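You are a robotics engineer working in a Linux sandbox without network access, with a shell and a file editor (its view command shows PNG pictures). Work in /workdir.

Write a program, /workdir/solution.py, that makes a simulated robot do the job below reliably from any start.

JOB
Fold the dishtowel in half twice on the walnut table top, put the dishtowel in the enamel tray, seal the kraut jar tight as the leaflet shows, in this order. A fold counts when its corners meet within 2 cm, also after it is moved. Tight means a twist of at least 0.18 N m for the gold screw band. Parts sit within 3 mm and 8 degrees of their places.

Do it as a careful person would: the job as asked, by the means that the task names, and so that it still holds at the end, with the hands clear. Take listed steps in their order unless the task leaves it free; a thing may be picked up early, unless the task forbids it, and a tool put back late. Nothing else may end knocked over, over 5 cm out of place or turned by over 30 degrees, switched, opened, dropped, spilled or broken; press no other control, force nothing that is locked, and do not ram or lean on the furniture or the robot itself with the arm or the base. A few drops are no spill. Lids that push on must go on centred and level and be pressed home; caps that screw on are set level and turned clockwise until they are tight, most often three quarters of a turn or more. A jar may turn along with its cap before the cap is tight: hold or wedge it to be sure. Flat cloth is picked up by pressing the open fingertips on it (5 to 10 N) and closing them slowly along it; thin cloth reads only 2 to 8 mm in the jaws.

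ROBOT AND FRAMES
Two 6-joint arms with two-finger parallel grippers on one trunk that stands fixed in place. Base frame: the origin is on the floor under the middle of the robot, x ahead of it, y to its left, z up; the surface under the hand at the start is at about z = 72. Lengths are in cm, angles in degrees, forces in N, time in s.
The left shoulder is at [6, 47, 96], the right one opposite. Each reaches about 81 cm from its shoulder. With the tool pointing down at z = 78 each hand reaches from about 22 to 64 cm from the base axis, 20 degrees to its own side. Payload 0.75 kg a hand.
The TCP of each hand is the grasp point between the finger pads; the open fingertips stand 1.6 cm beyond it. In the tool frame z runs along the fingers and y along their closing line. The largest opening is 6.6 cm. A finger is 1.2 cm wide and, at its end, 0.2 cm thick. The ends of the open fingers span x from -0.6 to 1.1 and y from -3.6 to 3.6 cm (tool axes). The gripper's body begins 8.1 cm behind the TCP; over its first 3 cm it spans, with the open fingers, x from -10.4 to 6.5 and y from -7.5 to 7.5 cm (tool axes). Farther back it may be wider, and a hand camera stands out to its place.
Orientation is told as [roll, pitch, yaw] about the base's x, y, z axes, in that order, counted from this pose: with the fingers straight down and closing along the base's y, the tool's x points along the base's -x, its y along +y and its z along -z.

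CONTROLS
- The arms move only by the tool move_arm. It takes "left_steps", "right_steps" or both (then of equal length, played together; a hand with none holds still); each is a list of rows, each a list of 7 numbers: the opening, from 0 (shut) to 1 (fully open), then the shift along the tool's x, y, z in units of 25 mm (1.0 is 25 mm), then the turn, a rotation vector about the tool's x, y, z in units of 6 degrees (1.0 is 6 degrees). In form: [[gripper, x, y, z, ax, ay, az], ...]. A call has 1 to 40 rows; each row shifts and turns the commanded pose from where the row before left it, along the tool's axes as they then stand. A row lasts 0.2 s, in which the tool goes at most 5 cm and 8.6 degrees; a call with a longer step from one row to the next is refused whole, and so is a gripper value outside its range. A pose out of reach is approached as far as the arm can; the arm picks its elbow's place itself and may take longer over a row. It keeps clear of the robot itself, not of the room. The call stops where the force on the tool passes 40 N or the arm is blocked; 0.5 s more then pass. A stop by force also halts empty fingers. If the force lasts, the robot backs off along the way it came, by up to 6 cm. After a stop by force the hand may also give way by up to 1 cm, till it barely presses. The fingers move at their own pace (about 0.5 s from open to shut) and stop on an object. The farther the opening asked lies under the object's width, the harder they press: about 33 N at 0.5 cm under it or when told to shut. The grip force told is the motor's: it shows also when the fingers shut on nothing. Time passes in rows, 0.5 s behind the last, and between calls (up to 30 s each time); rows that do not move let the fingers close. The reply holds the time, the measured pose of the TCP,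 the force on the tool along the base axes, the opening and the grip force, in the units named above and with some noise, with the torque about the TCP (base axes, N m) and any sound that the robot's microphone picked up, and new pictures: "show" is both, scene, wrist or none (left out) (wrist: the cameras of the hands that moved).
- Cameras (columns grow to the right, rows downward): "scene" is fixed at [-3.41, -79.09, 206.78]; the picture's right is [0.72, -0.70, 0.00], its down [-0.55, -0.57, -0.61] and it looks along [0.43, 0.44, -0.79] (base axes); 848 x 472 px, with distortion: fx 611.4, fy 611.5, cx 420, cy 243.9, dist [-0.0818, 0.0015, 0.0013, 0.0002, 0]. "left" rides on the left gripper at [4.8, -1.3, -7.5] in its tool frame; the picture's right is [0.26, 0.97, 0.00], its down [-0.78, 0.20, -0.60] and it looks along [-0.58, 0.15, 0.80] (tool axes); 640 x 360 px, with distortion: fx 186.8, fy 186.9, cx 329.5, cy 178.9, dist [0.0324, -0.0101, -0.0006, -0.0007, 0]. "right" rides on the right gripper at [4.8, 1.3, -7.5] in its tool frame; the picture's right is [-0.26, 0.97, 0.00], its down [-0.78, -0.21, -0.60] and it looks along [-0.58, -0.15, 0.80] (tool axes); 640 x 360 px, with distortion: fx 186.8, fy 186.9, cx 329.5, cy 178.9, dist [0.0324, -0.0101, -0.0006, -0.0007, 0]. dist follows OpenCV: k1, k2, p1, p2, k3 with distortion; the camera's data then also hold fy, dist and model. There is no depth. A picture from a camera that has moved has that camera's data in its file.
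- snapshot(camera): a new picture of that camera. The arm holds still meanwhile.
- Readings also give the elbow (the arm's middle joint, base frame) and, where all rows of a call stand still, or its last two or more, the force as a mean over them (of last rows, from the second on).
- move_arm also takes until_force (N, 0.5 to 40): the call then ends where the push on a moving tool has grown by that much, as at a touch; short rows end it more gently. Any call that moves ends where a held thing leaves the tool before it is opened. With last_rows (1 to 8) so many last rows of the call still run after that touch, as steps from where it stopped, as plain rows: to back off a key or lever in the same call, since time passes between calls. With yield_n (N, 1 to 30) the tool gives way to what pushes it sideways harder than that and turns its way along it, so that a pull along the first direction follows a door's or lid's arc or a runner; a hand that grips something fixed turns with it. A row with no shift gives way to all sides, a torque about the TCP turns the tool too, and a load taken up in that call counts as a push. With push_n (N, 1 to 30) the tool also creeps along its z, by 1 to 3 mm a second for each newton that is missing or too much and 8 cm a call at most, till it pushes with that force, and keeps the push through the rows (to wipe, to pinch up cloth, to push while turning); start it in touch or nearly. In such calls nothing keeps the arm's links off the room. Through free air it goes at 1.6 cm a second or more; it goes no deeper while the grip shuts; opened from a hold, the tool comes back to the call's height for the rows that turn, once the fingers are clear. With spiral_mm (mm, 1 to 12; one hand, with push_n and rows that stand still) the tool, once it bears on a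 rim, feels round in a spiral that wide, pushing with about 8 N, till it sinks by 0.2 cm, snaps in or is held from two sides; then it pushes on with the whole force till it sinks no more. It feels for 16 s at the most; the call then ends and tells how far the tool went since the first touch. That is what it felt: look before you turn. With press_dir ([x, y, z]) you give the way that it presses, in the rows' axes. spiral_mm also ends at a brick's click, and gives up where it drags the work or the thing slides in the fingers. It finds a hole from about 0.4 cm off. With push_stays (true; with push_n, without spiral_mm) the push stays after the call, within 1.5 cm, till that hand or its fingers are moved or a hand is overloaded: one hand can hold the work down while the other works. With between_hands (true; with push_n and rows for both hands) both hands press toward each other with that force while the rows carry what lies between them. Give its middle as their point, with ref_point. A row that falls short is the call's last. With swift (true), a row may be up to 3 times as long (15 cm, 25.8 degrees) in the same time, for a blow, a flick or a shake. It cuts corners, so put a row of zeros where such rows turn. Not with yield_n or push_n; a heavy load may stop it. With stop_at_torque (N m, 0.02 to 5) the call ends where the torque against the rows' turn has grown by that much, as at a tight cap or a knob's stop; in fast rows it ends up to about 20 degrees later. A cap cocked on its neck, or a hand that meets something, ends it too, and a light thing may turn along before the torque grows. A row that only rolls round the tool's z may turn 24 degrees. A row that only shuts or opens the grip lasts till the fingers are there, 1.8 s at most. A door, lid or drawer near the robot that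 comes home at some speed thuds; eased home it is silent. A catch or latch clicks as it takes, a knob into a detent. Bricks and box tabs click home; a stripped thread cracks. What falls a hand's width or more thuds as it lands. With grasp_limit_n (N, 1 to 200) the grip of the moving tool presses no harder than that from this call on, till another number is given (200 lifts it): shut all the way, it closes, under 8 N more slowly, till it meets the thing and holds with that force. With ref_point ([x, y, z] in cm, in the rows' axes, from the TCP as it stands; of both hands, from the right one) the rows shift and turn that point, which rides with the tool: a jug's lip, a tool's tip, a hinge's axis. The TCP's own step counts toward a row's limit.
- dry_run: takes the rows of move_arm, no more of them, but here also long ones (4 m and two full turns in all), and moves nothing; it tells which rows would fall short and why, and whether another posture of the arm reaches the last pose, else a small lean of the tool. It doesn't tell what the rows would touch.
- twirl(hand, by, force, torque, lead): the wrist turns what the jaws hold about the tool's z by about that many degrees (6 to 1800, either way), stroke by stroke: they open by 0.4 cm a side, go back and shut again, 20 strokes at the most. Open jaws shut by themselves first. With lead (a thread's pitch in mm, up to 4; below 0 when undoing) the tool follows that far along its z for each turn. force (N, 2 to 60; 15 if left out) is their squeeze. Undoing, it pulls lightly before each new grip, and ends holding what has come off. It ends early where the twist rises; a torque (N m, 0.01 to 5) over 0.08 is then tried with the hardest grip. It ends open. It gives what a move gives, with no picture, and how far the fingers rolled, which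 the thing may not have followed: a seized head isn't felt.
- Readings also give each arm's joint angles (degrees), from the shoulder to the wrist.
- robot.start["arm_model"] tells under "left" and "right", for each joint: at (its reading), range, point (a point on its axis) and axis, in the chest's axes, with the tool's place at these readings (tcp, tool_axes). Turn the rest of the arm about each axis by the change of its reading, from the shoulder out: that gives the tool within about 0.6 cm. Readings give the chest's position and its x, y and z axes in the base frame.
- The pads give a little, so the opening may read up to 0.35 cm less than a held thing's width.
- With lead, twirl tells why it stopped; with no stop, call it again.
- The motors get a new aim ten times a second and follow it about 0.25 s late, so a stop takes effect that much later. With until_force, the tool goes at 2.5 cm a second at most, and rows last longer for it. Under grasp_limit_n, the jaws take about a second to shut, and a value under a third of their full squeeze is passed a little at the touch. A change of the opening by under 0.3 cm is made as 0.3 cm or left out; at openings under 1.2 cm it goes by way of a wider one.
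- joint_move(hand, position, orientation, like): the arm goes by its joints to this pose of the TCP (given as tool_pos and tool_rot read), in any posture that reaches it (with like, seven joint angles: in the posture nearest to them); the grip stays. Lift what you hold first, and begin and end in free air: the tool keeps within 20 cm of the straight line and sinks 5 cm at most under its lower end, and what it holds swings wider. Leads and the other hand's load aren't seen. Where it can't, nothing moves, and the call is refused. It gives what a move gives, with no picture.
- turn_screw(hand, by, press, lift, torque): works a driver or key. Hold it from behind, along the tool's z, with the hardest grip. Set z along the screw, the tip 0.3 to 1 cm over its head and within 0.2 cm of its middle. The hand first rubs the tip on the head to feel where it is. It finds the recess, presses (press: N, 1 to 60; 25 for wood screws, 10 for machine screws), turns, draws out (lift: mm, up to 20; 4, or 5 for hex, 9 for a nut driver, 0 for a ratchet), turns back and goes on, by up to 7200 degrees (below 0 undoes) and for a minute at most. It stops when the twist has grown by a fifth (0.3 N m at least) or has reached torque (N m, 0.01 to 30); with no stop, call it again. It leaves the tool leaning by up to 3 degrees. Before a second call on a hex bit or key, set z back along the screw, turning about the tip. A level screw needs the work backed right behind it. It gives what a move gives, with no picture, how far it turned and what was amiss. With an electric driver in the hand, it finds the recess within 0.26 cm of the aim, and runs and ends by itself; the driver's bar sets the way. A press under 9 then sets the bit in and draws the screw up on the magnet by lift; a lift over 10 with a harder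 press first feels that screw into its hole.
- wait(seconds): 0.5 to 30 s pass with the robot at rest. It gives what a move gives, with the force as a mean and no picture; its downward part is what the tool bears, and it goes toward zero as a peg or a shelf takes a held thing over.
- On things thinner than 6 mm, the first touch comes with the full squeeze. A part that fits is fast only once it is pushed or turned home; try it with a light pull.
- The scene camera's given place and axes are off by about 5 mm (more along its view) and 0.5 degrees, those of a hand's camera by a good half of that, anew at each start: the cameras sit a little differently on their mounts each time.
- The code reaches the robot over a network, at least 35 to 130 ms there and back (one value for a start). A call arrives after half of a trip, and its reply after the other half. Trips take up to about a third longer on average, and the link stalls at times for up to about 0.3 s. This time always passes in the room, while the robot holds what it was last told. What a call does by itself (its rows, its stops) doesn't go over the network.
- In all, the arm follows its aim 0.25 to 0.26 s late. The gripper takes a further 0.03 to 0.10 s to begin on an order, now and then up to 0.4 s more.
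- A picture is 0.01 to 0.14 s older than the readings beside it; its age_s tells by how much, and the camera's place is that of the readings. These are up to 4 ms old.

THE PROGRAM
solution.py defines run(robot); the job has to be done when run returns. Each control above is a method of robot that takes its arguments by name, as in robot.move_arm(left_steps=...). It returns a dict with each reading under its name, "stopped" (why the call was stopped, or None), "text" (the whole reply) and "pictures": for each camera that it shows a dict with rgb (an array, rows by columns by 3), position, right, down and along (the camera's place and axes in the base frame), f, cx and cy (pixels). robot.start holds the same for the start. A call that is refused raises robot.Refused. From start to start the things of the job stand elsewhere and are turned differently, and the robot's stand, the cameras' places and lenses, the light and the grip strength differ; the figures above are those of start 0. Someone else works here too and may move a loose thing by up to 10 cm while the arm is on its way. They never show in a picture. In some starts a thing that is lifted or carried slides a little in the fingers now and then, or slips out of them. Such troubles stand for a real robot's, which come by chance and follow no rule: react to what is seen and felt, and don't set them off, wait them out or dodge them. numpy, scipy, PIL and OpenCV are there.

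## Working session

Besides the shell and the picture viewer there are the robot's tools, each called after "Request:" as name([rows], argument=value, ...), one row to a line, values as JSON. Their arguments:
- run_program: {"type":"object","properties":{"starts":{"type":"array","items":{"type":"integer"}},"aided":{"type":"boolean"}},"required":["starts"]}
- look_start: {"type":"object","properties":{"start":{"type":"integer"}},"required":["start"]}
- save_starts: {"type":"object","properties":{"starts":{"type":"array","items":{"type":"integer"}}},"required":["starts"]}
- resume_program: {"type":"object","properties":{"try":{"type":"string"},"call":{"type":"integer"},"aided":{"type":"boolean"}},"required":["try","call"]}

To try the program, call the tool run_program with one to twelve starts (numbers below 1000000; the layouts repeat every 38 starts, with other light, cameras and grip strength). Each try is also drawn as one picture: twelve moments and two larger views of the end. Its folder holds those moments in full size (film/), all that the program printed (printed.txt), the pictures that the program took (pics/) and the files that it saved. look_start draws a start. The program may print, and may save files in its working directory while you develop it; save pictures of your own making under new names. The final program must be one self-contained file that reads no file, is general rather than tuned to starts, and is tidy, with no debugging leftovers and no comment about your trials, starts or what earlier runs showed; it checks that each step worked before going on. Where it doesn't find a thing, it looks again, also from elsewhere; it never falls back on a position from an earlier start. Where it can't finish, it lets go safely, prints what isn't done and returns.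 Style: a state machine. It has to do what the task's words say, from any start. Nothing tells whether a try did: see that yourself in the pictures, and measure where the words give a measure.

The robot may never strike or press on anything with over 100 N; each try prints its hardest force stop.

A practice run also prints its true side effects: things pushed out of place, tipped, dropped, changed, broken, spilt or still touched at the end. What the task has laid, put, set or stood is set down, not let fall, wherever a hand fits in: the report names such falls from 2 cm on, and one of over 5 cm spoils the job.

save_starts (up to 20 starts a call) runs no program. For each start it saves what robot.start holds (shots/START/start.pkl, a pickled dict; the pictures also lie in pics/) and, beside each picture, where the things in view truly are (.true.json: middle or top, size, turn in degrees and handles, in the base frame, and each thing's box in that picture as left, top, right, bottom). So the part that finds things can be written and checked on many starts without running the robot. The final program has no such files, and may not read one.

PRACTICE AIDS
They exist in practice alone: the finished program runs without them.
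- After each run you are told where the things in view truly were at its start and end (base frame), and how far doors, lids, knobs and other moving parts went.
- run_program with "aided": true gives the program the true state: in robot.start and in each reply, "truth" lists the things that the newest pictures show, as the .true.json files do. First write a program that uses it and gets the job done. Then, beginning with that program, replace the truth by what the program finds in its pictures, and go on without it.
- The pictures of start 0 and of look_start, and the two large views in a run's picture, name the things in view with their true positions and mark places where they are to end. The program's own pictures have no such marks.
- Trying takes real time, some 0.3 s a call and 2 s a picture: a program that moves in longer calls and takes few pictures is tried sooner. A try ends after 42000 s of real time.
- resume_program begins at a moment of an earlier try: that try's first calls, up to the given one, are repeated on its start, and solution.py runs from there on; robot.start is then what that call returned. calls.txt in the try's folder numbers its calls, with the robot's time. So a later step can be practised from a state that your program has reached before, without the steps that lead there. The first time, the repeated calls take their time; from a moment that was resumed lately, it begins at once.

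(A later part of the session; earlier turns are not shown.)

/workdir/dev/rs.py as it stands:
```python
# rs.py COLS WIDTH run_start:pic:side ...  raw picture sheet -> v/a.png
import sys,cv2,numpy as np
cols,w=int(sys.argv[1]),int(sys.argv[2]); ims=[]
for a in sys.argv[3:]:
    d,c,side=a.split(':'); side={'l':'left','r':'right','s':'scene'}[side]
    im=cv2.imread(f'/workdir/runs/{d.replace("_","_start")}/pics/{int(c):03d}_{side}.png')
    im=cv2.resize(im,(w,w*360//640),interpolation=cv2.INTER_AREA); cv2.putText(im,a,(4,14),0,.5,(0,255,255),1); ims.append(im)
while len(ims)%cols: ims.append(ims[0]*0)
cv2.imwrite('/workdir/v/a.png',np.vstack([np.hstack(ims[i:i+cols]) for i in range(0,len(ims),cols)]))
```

```bash
cd /workdir; cat src/g_seal.py
```

```text
# ---------------------------------------------------------------- sealing the jar

SEATS = {       # what a part goes on, the height over that one's foot where it enters, how far it is led in, where it ends
    "weight": ("jar", 11.5, 2.3, 9.2), "gasket": ("jar", 11.5, 0, 11.2), "lid": ("jar", 11.5, 0, 11.15),
    "band": ("lid", 0.9, 1.2, -0.75), "bung": ("lid", 2.0, 0.6, 1.0), "chamber": ("bung", 1.9, 1.5, 0.35),
    "bell": ("chamber", 5.1, 2.1, 2.3), "cap": ("chamber", 5.1, 0.6, 4.3),
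}
SHOWN = {"gasket": 0.6, "lid": 0.42, "band": 0.5, "bung": 0.45}     # merit from which a part counts as seen on the jar
TIGHT = 0.24        # N m, with a margin over what the leaflet asks for


class Sealer:
    """Fits the parts to the jar with the left hand, while the right hand's camera watches from the side."""

    def __init__(self, handler):
        self.handler, self.rig, self.scene, self.arm = handler, handler.rig, handler.scene, handler.arm
        self.stack = ["jar"]                # the jar and what is fitted to it
        self.side_shift = np.zeros(3)       # by how much the two arms disagree at the jar
        self.axes = None                    # of the tool that holds the part over the jar
        self.turned, self.idle_twist, self.snug = 0, None, False

    @property
    def part(self):
        return PARTS[len(self.stack) - 1]

    @property
    def entry(self):
        """The height at which the held part enters, or more if the fingertips reach down past it."""
        load = self.handler.load
        return SEATS[self.part][1] + max(np.max((load.foot - FINGER_SECTIONS[0]) @ load.axis) - 0.2, 0)

    def landmarks(self):
        return [self.scene.bodies[name] for name in self.stack if name not in ("weight", "bell")]

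    def occluders(self):
        return self.scene.others() + ([self.handler.held()] if self.handler.load else [])

    def shift_stack(self, shift):
        for name in {*self.stack, *PARTS[len(self.stack) - 1:][:1]} & set(self.scene.bodies):
            if name in self.stack or self.scene.bodies[name].foot[2] > TABLE + 8:
                self.scene.bodies[name] = self.scene.bodies[name].moved(shift)

    def target(self, height):
        return Body(self.part, self.scene.bodies[SEATS[self.part][0]].at(height))

    def height(self):
        return self.handler.held().foot[2] - self.target(0).foot[2]

    def holding(self, height):
        return bringing(self.handler.load, self.target(height), self.arm.goal[1])

    def upright(self, point, spin):
        """The pose of a vertical tool with its fingertips at a point."""
        return point + UP * FINGER, tool_axes(bearing(point - self.arm.shoulder) + spin)

    def take_post(self, distance):
        right, spot = self.rig.right, self.scene.bodies["jar"].at(13)
        pose = self.handler.viewpoint(right, spot, distance, 76, bearing(spot - right.shoulder) + 25)
        if norm(pose[0] - right.goal[0]) > 2:
            self.handler.travel(right, pose, JAWS)

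    def look_down(self):
        """Two views from opposite sides, in which the camera's own errors cancel."""
        jar, load = self.scene.bodies["jar"], self.handler.load
        top = max(body.at(body.height)[2] for body in self.scene.others() if norm((body.foot - jar.foot)[:2]) < 3)
        pose = self.upright(at_height(jar.foot, top + 3.4 + (load.foot[2] - FINGER if load else 0)), 60)
        views = [self.handler.travel(self.arm, pose, None if load else JAWS, look=True)]
        self.rig.roll(self.arm, 180)
        views.append(self.rig.look(self.arm))
        self.rig.roll(self.arm, -180)
        for view in views * bool(load):
            view.mask(load.carried(view.tool).hull())
        return views

    def locate(self):
        """Find out exactly where the jar and what is on it stand. Returns the views."""
        for _ in range(3):
            before, views = self.scene.bodies["jar"], self.look_down()
            for span in (3.2, 0.6, 0.15):
                self.shift_stack(best_shift(self.landmarks(), views, self.scene.others(), span)[0])
            jar = self.scene.bodies["jar"]
            merit = jar.merits(views, self.scene.others())[0]
            log('locate', jar.foot - before.foot, round(merit, 2), describe(jar)) #DEV
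            if merit < 0.35:
                try:
                    before = self.handler.inspect("jar")
                finally:
                    found, self.scene.bodies["jar"] = self.scene.bodies.get("jar", jar), jar
                    self.shift_stack(at_height(found.foot - jar.foot, 0))
            elif norm(jar.foot - before.foot) < 1.0:
                for body in self.landmarks()[-2:]:
                    lean = 3 if body.name == "chamber" else 0.1
                    self.scene.bodies[body.name] = body.fitted(views, self.scene.others(), (0.2, 0.2, 0.03, lean, lean, 0.1), (2, 2, 1.5))
                return views
        raise Trouble("the jar does not keep its place")

    def side_view(self):
        """The right hand's view, made to agree with the left hand on where the jar is."""
        self.take_post(25)
        side = self.rig.look(self.rig.right)
        side.eye = side.eye + self.side_shift
        side.mask_finger(self.arm.pose, self.arm.width, np.sign((side.eye - self.arm.pose[0]) @ self.arm.pose[1][:, 1]))
        for span in (0.6, 0.12):
            shift, merit = best_shift(self.landmarks(), [side], self.occluders(), span, side.axes)
            side.eye, self.side_shift = side.eye - shift, self.side_shift - shift
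        log('side', self.side_shift, round(merit, 2)) #DEV
        return side

    def fetch(self):
        handler, name = self.handler, self.part
        self.take_post(36)
        for _ in range(3):
            body = self.scene.bodies.get(name)
            on_jar = body and body.foot[2] > TABLE + 8
            body = body if on_jar else handler.inspect(name)
            log('inspected', describe(body)) #DEV
            limit = {"weight": 0, "band": 0, "gasket": 40, "chamber": 60}.get(name, 60 if body.lean > 30 else 20)
            heading = bearing(self.target(0).foot - self.arm.shoulder) + (155 if name == "band" else 40)
            for load, pose in handler.grasps(body, limit, self.stack if on_jar else ("peg",) * (name == "gasket")):
                if over := handler.best_pose(load, self.target(SEATS[name][1]), heading, self.stack):
                    self.axes = over[1]
                    handler.pick(load, pose)
                    handler.lift()
                    return self.bring()
            handler.relay(body, self.scene.bodies["jar"].foot)
        raise Trouble(f"the {name} cannot be taken as it lies")

    def bring(self):
        self.handler.travel(self.arm, bringing(self.handler.load, self.target(self.entry + 1.6), self.axes))

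    def back_off(self):
        lift = np.clip(self.entry + 1.6 - self.height(), 0.5, 4)
        self.rig.move({self.arm: [raised(self.arm.pose, lift)]}, speed=4, free=False)

    def line_up(self, afresh):
        """Hold the part just over its place, having made sure that the jar is still there."""
        rig, arm, handler = self.rig, self.arm, self.handler
        for _ in range(2):
            if afresh:
                self.locate()
                self.bring()
            self.take_post(25)
            above = rig.move_and_look({arm: [self.holding(self.entry + 0.8)]}, speed=4)[0]
            shift, merit = best_shift(self.landmarks(), [above], self.occluders(), 1.2)
            before, side = self.side_shift, self.side_view()
            log('still there', shift, round(merit, 2), self.side_shift - before) #DEV
            keep(self, [above, side], self.scene.bodies[SEATS[self.part][0]]) #DEV
            if afresh or (norm(shift) < 0.45 and merit > 0.15 and norm(self.side_shift - before) < 0.3):
                break
            afresh = True
        handler.measure_load([above, side])
        rig.move({arm: [self.holding(self.entry + 0.25)]}, speed=3, still=1)
        rig.settle([arm], 0.05, 4)

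    def insert(self):
        """Lower the part onto its place and stir it about until it sinks in."""
        rig, arm, handler = self.rig, self.arm, self.handler
        entry, depth = self.entry, SEATS[self.part][2]
        st = lambda tag: log(tag, handler.held().foot - self.target(entry).foot, arm.force, true_offset(self.part)) #DEV
        st('over') #DEV
        pose = self.holding(entry - min(depth, 0.25))
        rig.move({arm: [pose, (*pose, None, -UP * 1.5 * bool(depth))]}, speed=2, free=False, still=2)
        st('down') #DEV
        if not depth:
            return
        for k, radius in enumerate(np.linspace(0.25, 0.7, 7)):
            if self.height() < entry - 0.2:
                pose = at_height(arm.pose[0], self.holding(entry - depth)[0][2]), arm.goal[1]
                rig.move({arm: [pose, (*pose, None, -UP * (1.5 if self.part in ("weight", "bell") else 3))]}, speed=2, free=False, still=2)
                st('sunk') #DEV
                if self.height() < entry - depth / 2:
                    return
            foot = handler.held().foot
            rig.play({arm: arm.stirring_rows(foot, 0.7 * at_height(self.target(0).foot - foot, 0), radius, 137 * k)})
            st(f'stir {radius:.2f}') #DEV
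        raise Trouble(f"the {self.part} does not go in")

    def let_go(self):
        """Release the part, which is then taken to lie in its place."""
        off = at_height(self.handler.held().foot - self.target(0).foot, 0)
        self.rig.move({self.arm: [(self.arm.pose[0], self.arm.goal[1])]}, speed=2, free=False, still=1)
        self.handler.release(self.part, 0.6 if self.part == "weight" else 1.2)
        if self.part == "band":
            self.shift_stack(off)
        self.scene.bodies[self.part] = self.target(SEATS[self.part][3])
        log('let go', true_offset(self.part)) #DEV

    def twist(self, degrees, pace, push):
        """Turn the band while pressing the jar to the table. Returns the twist beyond that of running free."""
        rig, arm = self.rig, self.arm
        rig.move({arm: [(arm.pose[0] - 0.2 * UP, arm.goal[1], None, -UP * push)]}, speed=2, free=False, still=1, may_stop=True)
        before, height = arm.q[5], arm.pose[0][2]
        rig.roll(arm, degrees, pace, stop_at_torque=TIGHT + 0.1)
        self.turned += abs(arm.q[5] - before)
        if self.idle_twist is None:
            self.idle_twist = np.clip(arm.torque[2], 0.05, 0.15)
        log('twist', round(degrees), push, round(arm.q[5]), round(arm.pose[0][2] - height, 2), round(self.height(), 2), arm.torque[2], arm.force[2], TAP.T['gold screw band']['yaw'], TAP.T['kraut jar']['yaw'], true_offset('band')) #DEV
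        if arm.pose[0][2] - FINGER < self.scene.bodies["jar"].at(9.85)[2] or arm.width < 5:
            raise Trouble("the fingers have slid off the band")
        return TIGHT if rig.stopped and "torque" in rig.stopped else arm.torque[2] - self.idle_twist

    def screw(self):
        """One stroke of screwing the band on, or of tightening it once it is snug. Returns whether it is tight."""
        rig, arm, handler = self.rig, self.arm, self.handler
        if not handler.load:
            self.scene.bodies["band"] = band = self.scene.bodies["band"].moved(UP * max(0.6 - self.turned / 850, 0))
            rig.roll(arm, min(arm.q[5] - 155, -1))
            handler.pick(nominal_load("band", 0), self.upright(band.at(GRIPS["band"][1]), 155))
            self.shift_stack(at_height(handler.held().foot - self.target(0).foot, 0))
        tight = self.snug and any(self.twist(15, 4, push) >= TIGHT for push in (11, 15, 18))
        self.snug = False
        while arm.q[5] > -140 and not (tight or self.snug):
            self.snug = self.twist(min(arm.q[5] + 160, 60 if self.turned > 300 else 110), 15, 6) > 0.09 or self.turned > 620
        self.let_go()
        if self.turned > 1500:
            raise Trouble("the band does not get tight")
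        return tight and self.turned > 240

    def centre(self):
        """Squeeze the part together with the neck, which is just as wide, so that it drops into place."""
        rig, arm, jar = self.rig, self.arm, self.scene.bodies["jar"]
        rig.move({arm: [(*self.upright(jar.at(14.5), 60), JAWS)]}, still=1)
        for spin in (60, 0, -60):
            rig.move({arm: [self.upright(jar.at(10.4), spin)]}, speed=10, still=1)
            rig.grip([arm], 0, 0, grasp_limit_n=14)
            rig.grip([arm], JAWS)
        rig.move({arm: [raised(arm.goal, 4)]}, speed=10)
        log('centred', true_offset(self.part)) #DEV

    def press_home(self, body, push):
        """Push a part in with the fingertips on its top, or on the tube inside the chamber."""
        rig, arm = self.rig, self.arm
        height, opening = (4.5, 0.0) if body.name == "chamber" else (body.height, 1.1)
        pose = self.upright(body.at(height), 60)
        home = at_height(pose[0], self.target(SEATS[body.name][3]).at(height + FINGER - 0.3)[2]), pose[1]
        rig.move({arm: [(*raised(pose, 3), opening), raised(pose, 1.2)]}, speed=8, still=1)
        rig.settle([arm], 0.08, 3)
        rig.move({arm: [pose, (*home, None, -UP * push)]}, speed=3, free=False, still=3, may_stop=True)
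        log('push', push, arm.pose[0] - home[0], arm.force, true_offset(self.part)) #DEV
        rig.move({arm: [(arm.pose[0], pose[1]), raised(pose, 3)]}, speed=6, free=False, may_stop=True)

    def examine(self):
        """The part as it is seen to lie on the jar, and how far that is from its place."""
        views, others = self.locate(), []
        if self.part != "weight":
            views, others = views + [self.side_view()], self.scene.others()
        keep(self, views[-2:], self.scene.bodies[SEATS[self.part][0]]) #DEV
        place = self.target(SEATS[self.part][3])
        body = place.aligned(views[:2], others, 1.0).aligned(views, others, 0.6, np.eye(3)[:, [2, 0, 1]])
        body = body.fitted(views, others, (0.2, 0.2, 0.2, 3, 3, 3))
        log('examined', body.middle - place.middle, describe(body), true_offset(self.part)) #DEV
        return body, body.middle - place.middle

    def finish(self):
        """Check that the part is in its place, and help it there if it is not."""
        name, bodies, snaps = self.part, self.scene.bodies, self.rig.snaps
        least = SHOWN.get(name, 0.3) * (1 if name in bodies else 0.75)
        bodies.setdefault(name, self.target(SEATS[name][3]))
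        for attempt, push in enumerate((22, 28, 30, None)):
            body, off = self.examine()
            if body.merit < least:
                del bodies[name]
                raise Trouble(f"the {name} is not on the jar")
            placed = norm(off[:2]) < (0.4 if name == "bell" else 0.25) and abs(off[2]) < 0.35 and body.lean < 7
            pressed = {"bung": attempt > 0, "cap": self.rig.snaps > snaps or attempt > 2}.get(name, True)
            if name == "weight" or (placed and pressed):
                if name != "weight":
                    bodies[name] = body if name == "chamber" else Body(name, body.foot - UP * off[2])
                return self.stack.append(name)
            bodies[name] = body
            if push and name in ("gasket", "lid"):
                self.centre()
            elif push and name in ("bung", "chamber", "cap") and norm(off[:2]) < 0.6 and body.lean < 25:
                self.press_home(body, push)
            else:
                break
        raise Trouble(f"the {name} does not sit right")
```

```bash
cd /workdir; cat src/f_hand.py
```

```text
# ---------------------------------------------------------------- handling the round things

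GRIPS = {       # radius, the stretch of the body's height that the fingertips may take, and the force
    "jar": (2.55, 10.2, 11.2, 200), "weight": (0.475, 0.95, 2.0, 20), "gasket": (2.55, 0.05, 0.4, 14),
    "lid": (1.19, 1.1, 2.0, 20), "band": (2.88, 0.8, 1.5, 200), "bung": (1.1, 1.15, 1.6, 12),
    "chamber": (1.6, 2.0, 3.6, 16), "bell": (0.95, 2.2, 2.7, 10), "cap": (1.9, 0.4, 1.2, 14),
}
OVERVIEW = ((33, 18), (31, 36), (35, 53), (52, 53), (66, 47), (49, 35), (64, 28), (50, 16))
FARTHER = ((50, -4), (34, -4))


def grip_opening(name):
    return min(2 * GRIPS[name][0] + 1.4, JAWS)


def nominal_load(name, slant, deeper=0.0):
    """A body in the frame of a tool that grips it at this angle to its axis."""
    _, low, high, _ = GRIPS[name]
    axis = UP @ tool_axes(0, slant)
    height = (low + high) / 2 + ((high - low) / 2 - 0.62 * abs(axis[0]) + deeper) * axis[2]
    beyond = (UP - axis * axis[2]) * 0.55 / max(abs(axis[0]), 0.5)
    return Body(name, FINGER * UP - beyond - axis * height, axis)


def bringing(load, target, axes):
    """The tool pose, turned as little as can be from these axes, that has its load at a target."""
    axes = swing(axes @ load.axis, target.axis) @ axes
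    return target.foot - axes @ load.foot, axes


class Handler:
    """Moves the hands among the things, and the round things with the left hand."""

    def __init__(self, rig, scene):
        self.rig, self.scene, self.arm = rig, scene, rig.left
        self.load = None        # the body in the left hand, in the tool's frame
        self.close_views = []   # of the body that was last looked for

    def load_of(self, arm):
        return self.load if arm is self.arm else None

    def plan_for(self, arm):
        self.scene.mind_hand(next(other for other in self.rig.arms if other is not arm).goal)

    def hopping(self, way, margins, openings, load):
        """The poses of a way, raised where they would have less room than the margins."""
        lifts, steps = np.zeros(len(way)), np.arange(len(way))
        for k in steps:
            while lifts[k] < 20:
                lack = margins[k] - min(self.scene.room(raised(way[k], lifts[k]), width, load=load) for width in openings)
                if lack <= 0:
                    break
                lifts[k] += max(lack, 0.5)
        lifts = np.max(lifts - 2.0 * np.maximum(np.abs(steps - steps[:, None]) - 1, 0), 1)
        return [raised(step, lift) for step, lift in zip(way, lifts)]

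    def travel(self, arm, pose, opening=None, look=False):
        """Take a hand to a pose, over whatever is in the way."""
        self.plan_for(arm)
        start, opening = arm.goal, arm.opening if opening is None else opening
        load = self.load_of(arm)
        count = int(max(norm(pose[0] - start[0]) / 2.7, arm.turn_to(pose) / 6.4)) + 1
        way, arm.goal = [start] + arm.path(pose, count), start
        if not all(arm.reaches(*step) for step in way[1:-1] if arm.stretch(*step) > 3):
            way[1:-1] = map(arm.true_pose, np.linspace(arm.joints_for(*start, arm.q), arm.joints_for(*pose), count + 1)[1:-1])
            log('by joints') #DEV
        margins = [min(1.5, *(norm(p[:2] - end[:2]) / 2 + norm(turn_of(axes.T @ r)) / 12 - 0.3 for end, axes in (start, pose)))
                   for p, r in way]
        way = self.hopping(way, margins, [arm.width] if load else [arm.width, opening], load)
        for position, axes in way[1:-1]:
            position -= unit(at_height(position - arm.shoulder, 0)) * max(0, 3 - arm.stretch(position, axes))
        way = way[int(way[0][0][2] == start[0][2]):] + [pose] * int(way[-1][0][2] > pose[0][2] + 0.01)
        plans = {arm: [(*step, opening) for step in way]}
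        return self.rig.move_and_look(plans, speed=20)[0] if look else self.rig.move(plans, speed=20, still=1)

    def park(self, arm):
        side = np.sign(arm.shoulder[1])
        self.travel(arm, (np.array([33, 30 * side, 95.0]), tool_axes(-45 * side, 10)), None if self.load_of(arm) else JAWS)

    def viewpoint(self, arm, spot, distance, steep, heading):
        """A pose that sees a spot, as near as can be to this angle from the vertical and this heading."""
        self.plan_for(arm)
        sight = unit((1.8, 0, FINGER) - arm.mount[0])
        options = itertools.product(range(-180, 180, 15), range(-45, 46, 15), (0, 4, 8))
        for spin, lean, more in sorted(options, key=lambda o: abs(o[0]) / 4 + abs(o[1]) + 4 * o[2]):
            axes = tool_axes(heading + spin, steep + lean - angle(sight, UP))
            pose = spot - axes @ (arm.mount[0] + sight * (distance + more)), axes
            if arm.stretch(*pose) > 4 and self.scene.room(pose, JAWS, load=self.load_of(arm)) > 1.5 and arm.reaches(*pose):
                return pose
        raise Trouble("there is no way to look at " + str(spot.round()))

    def look_at(self, arm, *sight):
        return self.travel(arm, self.viewpoint(arm, *sight), None if self.load_of(arm) else JAWS, look=True)

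    def overview(self, spots=OVERVIEW):
        return [self.look_at(self.arm, np.array([x, y, TABLE]), 27, 5, 100 if x > 45 and y > 5 else 60 * (y > 5)) for x, y in spots]

    def look_for(self, name, distance, span):
        """Search two views of the place where a body was. Returns whether it is within the span of there."""
        spot, poses = self.scene.bodies[name].middle, []
        for spin in (60, -15):
            with contextlib.suppress(Trouble):
                poses.append(self.viewpoint(self.arm, spot, distance, 22, bearing(spot - self.arm.shoulder) + spin))
        self.close_views = [self.travel(self.arm, pose, JAWS, look=True) for pose in poses]
        return bool(poses) and self.scene.search(name, self.close_views, (spot - span, spot + span), SURE)

    def inspect(self, name):
        """Look at a body from close by, and search for it if it is not where it was."""
        bodies = self.scene.bodies
        for attempt in range(2):
            if last := bodies.get(name):
                if self.look_for(name, 16, 8) or self.look_for(name, 25, 20):
                    if norm(bodies[name].middle - last.middle) > 3:
                        self.look_for(name, 16, 8)
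                    return bodies[name]
                del bodies[name]
            if attempt or not self.scene.search(name, self.overview(OVERVIEW + FARTHER), WHOLE_AREA):
                raise Trouble(f"the {name} is not to be found")

    def strain(self, load, pose):
        """By how much the arm is too straight: there its friction reads as a force that stops it."""
        return max(0, (11 if load.name == "jar" else 5.5) - self.arm.stretch(*pose))

    def best_pose(self, load, target, heading, without=(), least_room=0.0):
        """A roomy and reachable tool pose that has a load at a target, near a heading; or None."""
        self.plan_for(self.arm)
        frame = turn(UP * bearing(target.axis)) @ turn(Y * target.lean)
        opening, options = grip_opening(load.name), []
        for spin in range(0, 360, 12):
            pose = bringing(load, target, frame @ tool_axes(spin) @ swing(load.axis, -UP))
            if angle(pose[1][:, 2], -UP) < 62 and abs(pose[1][2, 1]) < 0.3 and self.arm.stretch(*pose) > 2.5:
                room = min(self.scene.room(raised(pose, lift), opening, (load.name, *without)) for lift in (0, 4))
                cost = abs(wrap(bearing(np.cross(pose[1][:, 1], UP)) - heading)) / 90 - 3 * min(room, 0.6)
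                cost += self.strain(load, pose) / 4
                options += [(cost, pose)] * bool(room > least_room)
        return next((pose for _, pose in sorted(options, key=lambda option: option[0])
                     if self.arm.reaches(*pose) and self.arm.reaches(*raised(pose, 4))), None)

    def grasps(self, body, limit=180, without=("peg",), least_room=0.0):
        """Ways to pick a body up, as pairs of the load that it makes and the tool's pose; the best first."""
        found, slants = [], sorted({0, *range(-180, 181, 10), *range(-45, 46, 10)})
        for slant, deeper in itertools.product(slants, (0.5, 0.2, 0) if body.name == "gasket" else (0,)):
            if abs(slant) <= limit and abs(abs(slant) - body.lean) <= 50:
                load = nominal_load(body.name, slant, deeper)
                if pose := self.best_pose(load, body, bearing(body.middle - self.arm.shoulder) + 30, without, least_room):
                    found.append((abs(slant) + 7 * self.strain(load, pose) - 80 * deeper, load, pose))
        return [grasp[1:] for grasp in sorted(found, key=lambda grasp: grasp[0])]

    def pick(self, load, pose):
        """Pick a body up and hold it just clear of where it was."""
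        rig, arm, name = self.rig, self.arm, load.name
        body, (radius, _, _, force) = self.scene.bodies[name], GRIPS[name]
        hover = body.hull()[:, 2].max() + 1.2 - (pose[0] + FINGER * pose[1][:, 2])[2]
        view = self.travel(arm, raised(pose, hover), grip_opening(name), look=True)
        others, slack = self.scene.others(), (1, 1, 0.08) + ((1, 1, 5) if 12 < body.lean < 168 else (0.1, 0.1, 0.1))
        body = body.aligned([view], others, 0.8).fitted([view], others, slack)
        log('low look', describe(body)) #DEV
        if body.merit < (0.15 if name == "jar" else 0.35):
            raise Trouble(f"the {name} is no longer there")
        pose = bringing(load, body, pose[1])
        rig.move({arm: [raised(pose, hover - 0.6)]}, speed=6, still=1)
        rig.settle([arm], 0.15, 2)
        rig.move({arm: [pose]}, speed=5, still=1)
        rig.settle([arm], 0.08, 3)
        if name == "gasket" and body.bottom() < TABLE + 0.3 and body.lean < 8:
            rig.move({arm: [(*raised(pose, -0.15), None, -2.5 * UP)]}, speed=2, free=False, still=1)
        load = body.seen_from(arm.pose)
        log('at grasp', round(arm.error(), 2), load.foot, arm.force) #DEV
        rig.grip([arm], 0, 0, grasp_limit_n=force)
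        log('gripped', arm.width) #DEV
        if not radius < arm.width < 2 * radius + 0.3:
            self.release(name)
            raise Trouble(f"the {name} is not in the fingers")
        self.load = load.moved(-Y * load.middle[1])
        del self.scene.bodies[name]

    def holds(self):
        if self.rig.stopped:        # a stop halts the fingers too
            self.rig.grip([self.arm], 0, 0)
        return self.arm.width > GRIPS[self.load.name][0]

    def held(self):
        return self.load.carried(self.arm.pose)

    def measure_load(self, views, base=()):
        """Fit the load to the views; it may have slid in the fingers."""
        name, frame, others = self.load.name, self.arm.pose[1], self.scene.others()
        fit = self.held().fitted(views, others, (0.1, 0.1, 0.1, 0.5, 1.5, 0.5), (3, 2, 2, 1.5, 1.5), frame)
        if fit.merit < 0.75:
            guesses = [self.held().moved(0, turn(frame[:, 1] * lean)).aligned(views, others, 1.0, frame[:, [0, 2, 1]])
                       for lean in (0, -6, 6)]
            slid = max(guesses, key=lambda guess: guess.merit).fitted(views, others, (0.5, 0.1, 0.5, 1, 3, 1), frame=frame)
            fit = slid if slid.merit > fit.merit + 0.06 + 0.01 * angle(slid.axis, fit.axis) else fit
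        self.load = fit.seen_from(self.arm.pose)
        log('load', self.load.foot, self.load.axis, 'merit', round(fit.merit, 2), 'w', self.arm.width, describe(fit)) #DEV
        if not self.holds():
            raise Trouble(f"the {name} has slipped out")

    def release(self, name, gap=1.2):
        """Open the fingers and draw the hand up."""
        opening = min(max(self.arm.width, 2 * GRIPS[name][0]) + gap, JAWS)
        if self.load:
            self.scene.bodies[name], self.load = self.held(), None
        self.rig.grip([self.arm], opening, opening)
        self.rig.move({self.arm: [raised(self.arm.pose, 1.0)]}, speed=4, free=False)
        self.rig.move({self.arm: [raised(self.arm.goal, 3.5)]}, speed=8, still=1)

    def free_spots(self, body, avoid):
        """Places on the table within easy reach and away from a point, the best first."""
        spots = grid((max(self.scene.near_edge + 5, 28), 12), (58, 46), 2.0, TABLE + 0.5).reshape(-1, 3)
        gaps, reach = self.scene.gaps(spots, (body.name,)), norm((spots - self.arm.shoulder)[:, :2])
        cost = 0.05 * norm(spots - body.middle) + np.maximum(7 - gaps, 0) + 0.3 * np.maximum(np.abs(reach - 42) - 7, 0)
        cost += 0.6 * np.maximum(16 - norm(spots - avoid), 0)
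        return spots[np.argsort(cost)[:9:3]]

    def relay(self, body, avoid):
        """Put a body down at a handier place away from a point: upright, or else so that it can be stood up next."""
        shoulder, spots = self.arm.shoulder, self.free_spots(body, avoid)
        targets = [Body(body.name, spot, turn(np.cross(UP, toward(bearing(spot - shoulder) + spin)) * lean) @ UP).resting(TABLE)
                   for lean in ((0,) if body.lean < 45 else (0, 90) if body.lean < 120 else (90, 100))
                   for spin in ((180, 120, -120, 90, -90, 0) if lean else (0,)) for spot in spots]
        for least_room in (0, -0.5):
            for target, (load, pose) in itertools.product(targets, self.grasps(body, least_room=least_room)):
                if abs(angle(load.axis, -UP) - target.lean) < 51:
                    down = self.best_pose(load, target, bearing(target.foot - shoulder), (), least_room)
                    if down and (target.lean < 1 or least_room or self.grasps(target, 60)):
                        self.pick(load, pose)
                        return self.put_down(target, down[1])
        raise Trouble(f"there is no way to move the {body.name}")

    def lift(self):
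        self.measure_load(self.rig.move_and_look({self.arm: [raised(self.arm.goal, 1.8)]}, speed=5))

    def put_down(self, target, axes):
        self.lift()
        self.measure_load([self.travel(self.arm, raised(bringing(self.load, target, axes), 1.5), look=True)])
        pose = bringing(self.load, target, axes)
        self.rig.move({self.arm: [raised(pose, 0.3)]}, speed=5, still=1)
        self.rig.settle([self.arm], 0.1, 2)
        self.rig.move({self.arm: [(*raised(pose, -0.1), None, -UP)]}, speed=3, free=False, still=1)
        self.release(target.name)

    def set_aside(self):
        """Put down what is in the left hand, or give it up if it has slipped out."""
        if not self.load:
            return
        body, jar = self.held(), self.scene.bodies.get("jar")
        if self.holds() and body.name == "jar":
            self.rig.move({self.arm: [raised(self.arm.pose, TABLE - body.bottom())]}, speed=2, free=False, still=2, may_stop=True)
        elif self.holds() and not (jar and norm((body.foot - jar.foot)[:2]) < 1):
            return self.put_down(Body(body.name, self.free_spots(body, body.foot)[0], body.axis).resting(TABLE), self.arm.goal[1])
        self.release(body.name)
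        self.scene.bodies[body.name] = body.resting(TABLE)

    def jar_route(self):
        """Points along a way among the things to a place where both hands can work at the jar."""
        jar = self.scene.bodies["jar"]
        points = grid((self.scene.near_edge + 6, -8), (78, 50), 1.0, TABLE + 1.2)
        index, points = np.arange(points[..., 0].size).reshape(points.shape[:2]), points.reshape(-1, 3)
        gaps = self.scene.gaps(points, ("jar",)) - jar.radius
        reach = norm((points - self.arm.shoulder)[:, :2])
        toll = np.interp(gaps, (0.3, 0.7, 2), (40, 6, 1)) + np.interp(reach, (58, 70, 74), (0, 2, 200))
        a, b = np.hstack([[index[:-1, 1:-1].ravel(), np.roll(index, (-i, -j), (0, 1))[:-1, 1:-1].ravel()]
                          for i, j in ((0, 1), (1, 0), (1, 1), (1, -1))])
        graph = sparse.csr_matrix(((toll[a] + toll[b]) / 2 * norm(points[a] - points[b]), (a, b)), (len(points),) * 2)
        way, previous = sparse.csgraph.dijkstra(graph, False, norm(points - jar.foot).argmin(), True)
        cost = (0.03 * way + np.maximum(reach - 49, 0) ** 2 / 4 + np.maximum(8 - gaps, 0) ** 2 / 3 + 0.3 * np.maximum(points[:, 0] - 46, 0)
                + 0.5 * np.maximum(norm((points - self.rig.right.shoulder)[:, :2]) - 72, 0))
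        route = [cost.argmin()]
        while previous[route[0]] >= 0:
            route.insert(0, previous[route[0]])
        return ndimage.uniform_filter1d(np.vstack([jar.foot, points[route]]), 3, 0, mode="nearest")

    def move_jar(self):
        rig, arm, jar = self.rig, self.arm, self.inspect("jar")
        route = self.jar_route()
        for name in PARTS:
            if name in self.scene.bodies and norm((self.scene.bodies[name].middle - route[-1])[:2]) < 11 and name != "gasket":
                self.relay(self.inspect(name), route[-1])
        route = self.jar_route()
        log('route', route[0], route[-1], len(route)) #DEV
        for load, pose in self.grasps(jar, 50):
            way = [bringing(load, Body("jar", at_height(point, jar.foot[2])), pose[1]) for point in route[::-2][::-1]]
            if all(arm.reaches(*raised(step, 4)) and self.scene.room(step, JAWS, ("jar",)) > 0.5 for step in way):
                break
        else:
            raise Trouble("there is no way to move the jar")
        self.pick(load, pose)
        down = at_height(way[-1][0], arm.goal[0][2]), arm.goal[1]
        way = [(at_height(position, down[0][2] + 0.7), down[1]) for position, _ in [arm.goal] + way]
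        way = [(*step, None, 6 * UP) for step in self.hopping(way, [0.4] * len(way), [arm.width], self.load)]
        log('jar lifts', max(w[0][2] for w in way) - down[0][2]) #DEV
        rig.move({arm: way[:1]}, speed=3, free=False, still=1)
        log('jar up', arm.pose[0] - arm.goal[0]) #DEV
        rig.move({arm: way[1:]}, speed=9, free=False, still=1)
        log('jar there', arm.pose[0] - arm.goal[0], arm.width, arm.force) #DEV
        rig.move({arm: [(*down, None, -UP)]}, speed=2, free=False, still=2)
        self.release("jar")
```

```bash
cd /workdir; ls runs/047_start3/pics | grep left.png | tr '\n' ' '; grep -h "gripped" runs/047_start3/log.txt runs/047_start5/log.txt; grep -h "hems near" runs/04[57]_start*/log.txt | cut -d']' -f2- | tr '\n' ';'; for s in 68 70 89 107 30 32 51; do grep -h "] corner" runs/047_start$s/log.txt | cut -d']' -f2- | tr '\n' ' '; echo; done; cat src/d_body.py
```

```text
000_left.png 004_left.png 005_left.png 007_left.png 016_left.png 017_left.png 026_left.png 027_left.png 035_left.png 040_left.png 049_left.png 052_left.png 063_left.png 067_left.png 075_left.png 078_left.png 088_left.png 091_left.png 100_left.png 104_left.png 114_left.png 118_left.png 128_left.png 131_left.png 140_left.png [11 t31] gripped 4.94
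[11 t31] gripped 5.0
 hems near [2.51 2.22] far [2.69 2.42]; hems near [2.76 2.41] far [2.57 2.87]; hems near [2.45 2.31] far [2.37 2.45]; hems near [2.49 2.11] far [2.52 2.7 ]; hems near [2.46 2.26] far [2.32 2.34]; hems near [2.61 2.13] far [2.68 2.81]; hems near [2.23 2.03] far [2.24 2.41]; hems near [2.46 2.16] far [2.01 2.16]; hems near [2.22 1.95] far [2.06 2.03]; hems near [2.38 2.13] far [2.28 2.14]; hems near [2.62 1.8 ] far [1.65 1.64]; hems near [2.35 2.15] far [2.48 2.59]; hems near [2.3  2.09] far [2.49 2.42]; hems near [2.64 2.4 ] far [2.34 2.44]; hems near [2.31 1.99] far [2.07 2.16]; hems near [2.38 2.07] far [2.56 2.31]; hems near [2.48 2.48] far [2.59 2.38]; hems near [2.78 2.45] far [2.86 2.89]; hems near [2.17 1.94] far [2.23 2.05]; hems near [2.48 2.18] far [2.6  2.61]; hems near [2.33 2.37] far [2.41 2.4 ]; hems near [2.71 2.61] far [2.56 2.51]; corner [-1.2  3. ] 
 corner [-0.8  4.3]  corner [-0.6  3.2] 
 corner [-1.1  2.6] 
 corner [-1.1  4. ]  corner [-0.9  3. ] 
 corner [-1.6  4.8] 
 corner [-1.4  4.4] 
 corner [-1.4  4.1] 


# ---------------------------------------------------------------- the jar and its parts

SHAPES = {      # rings of inner radius, outer radius, bottom and top
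    "jar": ((0, 3.9, 0, 0.2), (0, 4.1, 0.2, 7.8), (0, 3.93, 7.8, 8.5), (0, 3.63, 8.5, 9.1), (0, 3.18, 9.1, 9.55),
            (0, 2.55, 9.55, 11.2), (0, 2.07, 11.2, 11.5)),
    "weight": ((0, 1.78, 0, 0.74), (0, 0.475, 0.74, 2.0)),
    "gasket": ((2.13, 2.55, 0, 0.4),),
    "lid": ((0.67, 1.8, 0, 0.5), (0.67, 2.55, 0.5, 0.9), (0.67, 1.19, 0.9, 2.0)),
    "band": ((2.6, 2.88, 0, 1.7), (1.7, 2.88, 1.7, 1.9)),
    "bung": ((0.42, 0.63, 0, 1.0), (0.42, 1.1, 1.0, 1.9)),
    "chamber": ((0, 0.37, 0, 1.4), (0, 1.6, 1.4, 1.6), (1.34, 1.6, 1.6, 5.1), (0, 0.41, 1.6, 4.5)),
    "bell": ((0.78, 0.95, 0, 2.9), (0, 0.95, 2.9, 3.05)),
    "cap": ((1.64, 1.9, 0, 1.35), (0, 1.9, 1.35, 1.58)),
}
PARTS = list(SHAPES)[1:]        # in the leaflet's order
LEANS = {"jar": (), "gasket": (15,), "weight": (90, 135), "lid": (125, 180), "bung": (65, 90, 180), "chamber": (20, 90, 180)}


@functools.cache
def outline_samples(name):
    """Rows of radius, height, angle, side (of a contour; 0 on a circle) and length."""
    rings = SHAPES[name]
    circles = [(r, z) for ring in rings for r in ring[:2] for z in ring[2:] if r]
    rows = []
    for r, z in (circle for circle in circles if circles.count(circle) == 1):
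        count = int(16 + 16 * r)
        rows += [(r, z, 2 * np.pi * k / count, 0, 2 * np.pi * r / count) for k in range(count)]
    for _, r, bottom, top in rings:
        count = int(np.ceil((top - bottom) / 0.3))
        rows += [(r, bottom + (top - bottom) * (k + 0.5) / count, 0, side, (top - bottom) / count)
                 for k in range(count) for side in (1, -1)]
    return np.array(rows)


class Body:
    """One of the round things, at a pose given by its foot and its axis."""

    def __init__(self, name, foot, axis=UP):
        self.name, self.foot, self.axis = name, np.array(foot, float), unit(axis)
        self.rings = np.array(SHAPES[name])
        self.radius, self.height = self.rings[:, 1].max(), self.rings[:, 3].max()
        self.middle = self.at(self.height / 2)
        self.lean = angle(self.axis, UP)
        self.merit = 0.0

    def at(self, height):
        return self.foot + self.axis * height

    def moved(self, shift, rotation=np.eye(3)):
        """The body turned about its middle and shifted."""
        axis = rotation @ self.axis
        return Body(self.name, self.middle + shift - axis * self.height / 2, axis)

    def bottom(self):
        heights = self.rings[:, 2:] * self.axis[2] - self.rings[:, 1:2] * norm(self.axis[:2])
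        return self.foot[2] + heights.min()

    def resting(self, z):
        return self.moved(UP * (z - self.bottom()))

    def carried(self, pose):
        """The body, given in a tool's frame, with the tool at this pose."""
        return Body(self.name, pose[0] + pose[1] @ self.foot, pose[1] @ self.axis)

    def seen_from(self, pose):
        return Body(self.name, (self.foot - pose[0]) @ pose[1], self.axis @ pose[1])

    def distance(self, points):
        height = (points - self.foot) @ self.axis
        radius = norm(points - self.at(height[..., None]))
        _, outer, bottom, top = self.rings.T
        beside, beyond = radius[..., None] - outer, np.abs(height[..., None] - (top + bottom) / 2) - (top - bottom) / 2
        return box_distance(np.stack([beside, beyond], -1)).min(-1)

    def hull(self):
        return np.vstack([self.circle(outer, z, int(8 + 4 * outer))
                          for _, outer, bottom, top in self.rings for z in np.linspace(bottom, top, int(top - bottom) + 2)])

    def circle(self, radius, height, count=12):
        angles = np.linspace(0, 2 * np.pi, count, endpoint=False)
        return self.at(height) + radius * np.c_[np.cos(angles), np.sin(angles), 0 * angles] @ swing(UP, self.axis).T

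    def hides(self, points, eye):
        rays = unit(eye - points)
        start = points + 0.09 * rays - self.foot
        height, climb = start @ self.axis, rays @ self.axis + 1e-9
        start, rays = start - height[:, None] * self.axis, rays - climb[:, None] * self.axis
        nearest = -np.sum(start * rays, 1) / (np.sum(rays * rays, 1) + 1e-9)
        hidden = np.zeros(len(points), bool)
        for inner, outer, bottom, top in self.rings:
            enter, leave = np.sort([(bottom + 0.03 - height) / climb, (top - 0.03 - height) / climb], 0)
            enter = np.maximum(enter, 0)
            least, first, last = (norm(start + t[:, None] * rays) for t in (np.clip(nearest, enter, leave), enter, leave))
            hidden |= (leave > enter) & (least < outer - 0.03) & (np.maximum(first, last) > inner + 0.03)
        return hidden

    def edges(self, view, others):
        """Points, tangents and lengths of the edges that a view should show."""
        radius, height, phase, side, length = outline_samples(self.name).T
        toward_eye = np.cross(self.axis, np.cross(view.eye - self.foot, self.axis))
        front, beside = unit(toward_eye), unit(np.cross(self.axis, toward_eye))
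        phase = (phase + side * np.arccos(np.minimum(radius / norm(toward_eye), 1)))[:, None]
        points = self.at(height[:, None]) + radius[:, None] * (np.cos(phase) * front + np.sin(phase) * beside)
        tangents = np.where(side[:, None] != 0, self.axis, np.cos(phase) * beside - np.sin(phase) * front)
        seen = view.shows(view.project(points)) & ((side == 0) | (radius < norm(toward_eye)))
        for body in [self] + self.behind(view, others):
            seen &= ~body.hides(points, view.eye)
        if self.name == "jar":      # of the glass only the silhouette shows
            seen &= ~self.hides(points, 2 * points - view.eye)
        return points[seen], tangents[seen], length[seen]

    def behind(self, view, others):
        """The other bodies that may be in the way."""
        sight = unit(self.middle - view.eye)
        return [other for other in others if other.name != self.name
                and norm(np.cross(other.middle - view.eye, sight)) < self.size() + other.size()]

    def size(self):
        return np.hypot(self.radius, self.height / 2)

    def best_views(self, views, others, count=4):
        worth = [self.edges(view, others)[2].sum() / norm(view.eye - self.middle) ** 1.5 for view in views]
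        return [views[k] for k in np.argsort(worth)[::-1][:count] if worth[k] > 0.3 * max(worth)]

    def merits(self, views, others, shifts=np.zeros((1, 3))):
        """How well the edges and the colour agree with the views, for each of these shifts."""
        inner = np.vstack([self.circle((a + b) / 2, (c + d) / 2) for a, b, c, d in self.rings])
        total = np.zeros(len(shifts))
        for view in views:
            points, tangents, length = self.edges(view, others)
            if len(points) < 8:
                continue
            pixels, normals = view.normals(points, tangents)
            length = length * norm(np.cross(tangents, unit(points - view.eye)))
            clarity = view.edginess(pixels + np.tensordot(shifts, view.flow(points), 1), normals)
            total += (clarity - 0.2) @ length / (0.6 * length.sum() + min(4 * self.size(), 12))
            pixels = view.project(inner)
            colour = view.sample(pixels + np.tensordot(shifts, view.flow(inner), 1), view.likeness(self.name))
            total += 0.4 * (colour * view.shows(pixels)).mean(1)
        return total / max(len(views), 1)

    def aligned(self, views, others, span=1.2, frame=np.eye(3)):
        """The body slid along the frame's first two axes to where it agrees best."""
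        shift, merit = best_shift([self], views, others, span, frame)
        body = self.moved(shift)
        body.merit = merit
        return body

    def fitted(self, views, others, slack, reaches=(4, 3, 2, 2, 1.5, 1.5), frame=np.eye(3)):
        """The body fitted to the edges in the views; slack is the doubt in shift and turn along the frame's axes."""
        body, change = self, np.zeros(6)
        for reach in reaches:
            system = np.diag(np.asarray(slack, float) ** -2)
            slope = -system @ change
            for view in views:
                points, tangents, length = body.edges(view, others)
                if len(points) < 8:
                    continue
                pixels, normals = view.normals(points, tangents)
                offset, weight = view.nearest_edges(pixels, normals, reach)
                pull = np.sum(view.flow(points) * normals, 2).T @ frame
                rows = np.c_[pull, np.radians(np.cross((points - body.middle) @ frame, pull))]
                weight *= 3 * length / (1 + (offset / (0.4 * reach)) ** 2) ** 2
                system += rows.T * weight @ rows
                slope += rows.T @ (weight * offset)
            change = change + np.linalg.solve(system, slope)
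            body = self.moved(frame @ change[:3], turn(frame @ change[3:]))
        body.merit = body.merits(views, others)[0]
        return body


def best_shift(bodies, views, others, span, frame=np.eye(3)):
    """The common shift along the frame's first two axes with which the bodies agree best, and its merit."""
    shifts = grid((-span, -span), (1.01 * span, 1.01 * span), span / 8, 0).reshape(-1, 3) @ frame.T
    merits = np.mean([body.merits(views, others, shifts) for body in bodies], 0)
    return shifts[merits.argmax()], merits.max()


def likely_spots(name, views, low, high, count):
    """Places where the views show a patch of a body's colour and size."""
    body = Body(name, np.zeros(3))
    heights = {"gasket": [2.6], "chamber": [2.2], "jar": [1, 4, 7]}.get(name, [0.6 * body.height])
    layers = [grid(low, high, 0.25, TABLE + height) for height in heights]
    points, (likeness, seen) = np.mean(layers, 0), np.mean([from_above(views, layer, name) for layer in layers], 0)
    distance = norm(grid((-6, -6), (6.01, 6.01), 0.25, 0))
    inside = (distance < body.radius - 0.1) & (distance > body.rings[-1, 0] * (name in ("gasket", "band")))
    around = (distance > body.radius + 0.4) & (distance < body.radius + 1.5)
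    contrast = cv2.filter2D(likeness, -1, inside / inside.sum() - around / around.sum() / len(layers)) * np.minimum(seen / 0.3, 1)
    peaks = (contrast == ndimage.maximum_filter(contrast, 11)) & (contrast > 0.03)
    return points[peaks][np.argsort(-contrast[peaks])[:count]]


def identify(name, spot, views, others):
    """The pose of a body near a spot that agrees best with the views."""
    floors = {"gasket": (0, 2.2), "jar": (0,)}.get(name, (0, 1.0))
    leans = [(0, 0)] + [(lean, heading) for lean in LEANS.get(name, (90, 180))
                        for heading in range(0, 360, 360 if lean == 180 else 30)]
    guesses = [Body(name, spot, turn(np.cross(UP, toward(heading)) * lean) @ UP) for lean, heading in leans]
    guesses = [guess.moved(spot - guess.middle).resting(TABLE + floor) for guess in guesses
               for floor in (floors if guess.lean < 30 else floors[:1])]
    views = guesses[0].best_views(views, others)
    if name == "jar":
        guesses = [guesses[0].aligned(views, others, 2.4)]
    guesses = sorted((guess.aligned(views, others) for guess in guesses), key=lambda guess: -guess.merit)
    level = [guess for guess in guesses if guess.lean in (0, 180)]
    fits = [guess.fitted(views, others, (1, 1, 0.2, 0.3, 0.3, 1)) for guess in level[:2]]
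    for guess in [guess for guess in guesses if guess not in level][:3]:
        fits.append(guess.fitted(views, others, (1, 1, 0.2, 4, 4, 15)))
        fits[-1].merit -= 0.03
    return max(fits, key=lambda fit: fit.merit - (0.12 if name in ("bell", "cap") else 0.06) * (fit.lean > 150))
```

```bash
cd /workdir; python3 dev/rs.py 3 600 047_3:26:l 047_3:27:l 047_3:35:l 047_3:52:l 047_3:88:l 047_3:91:l
```

```text
(no output)
```

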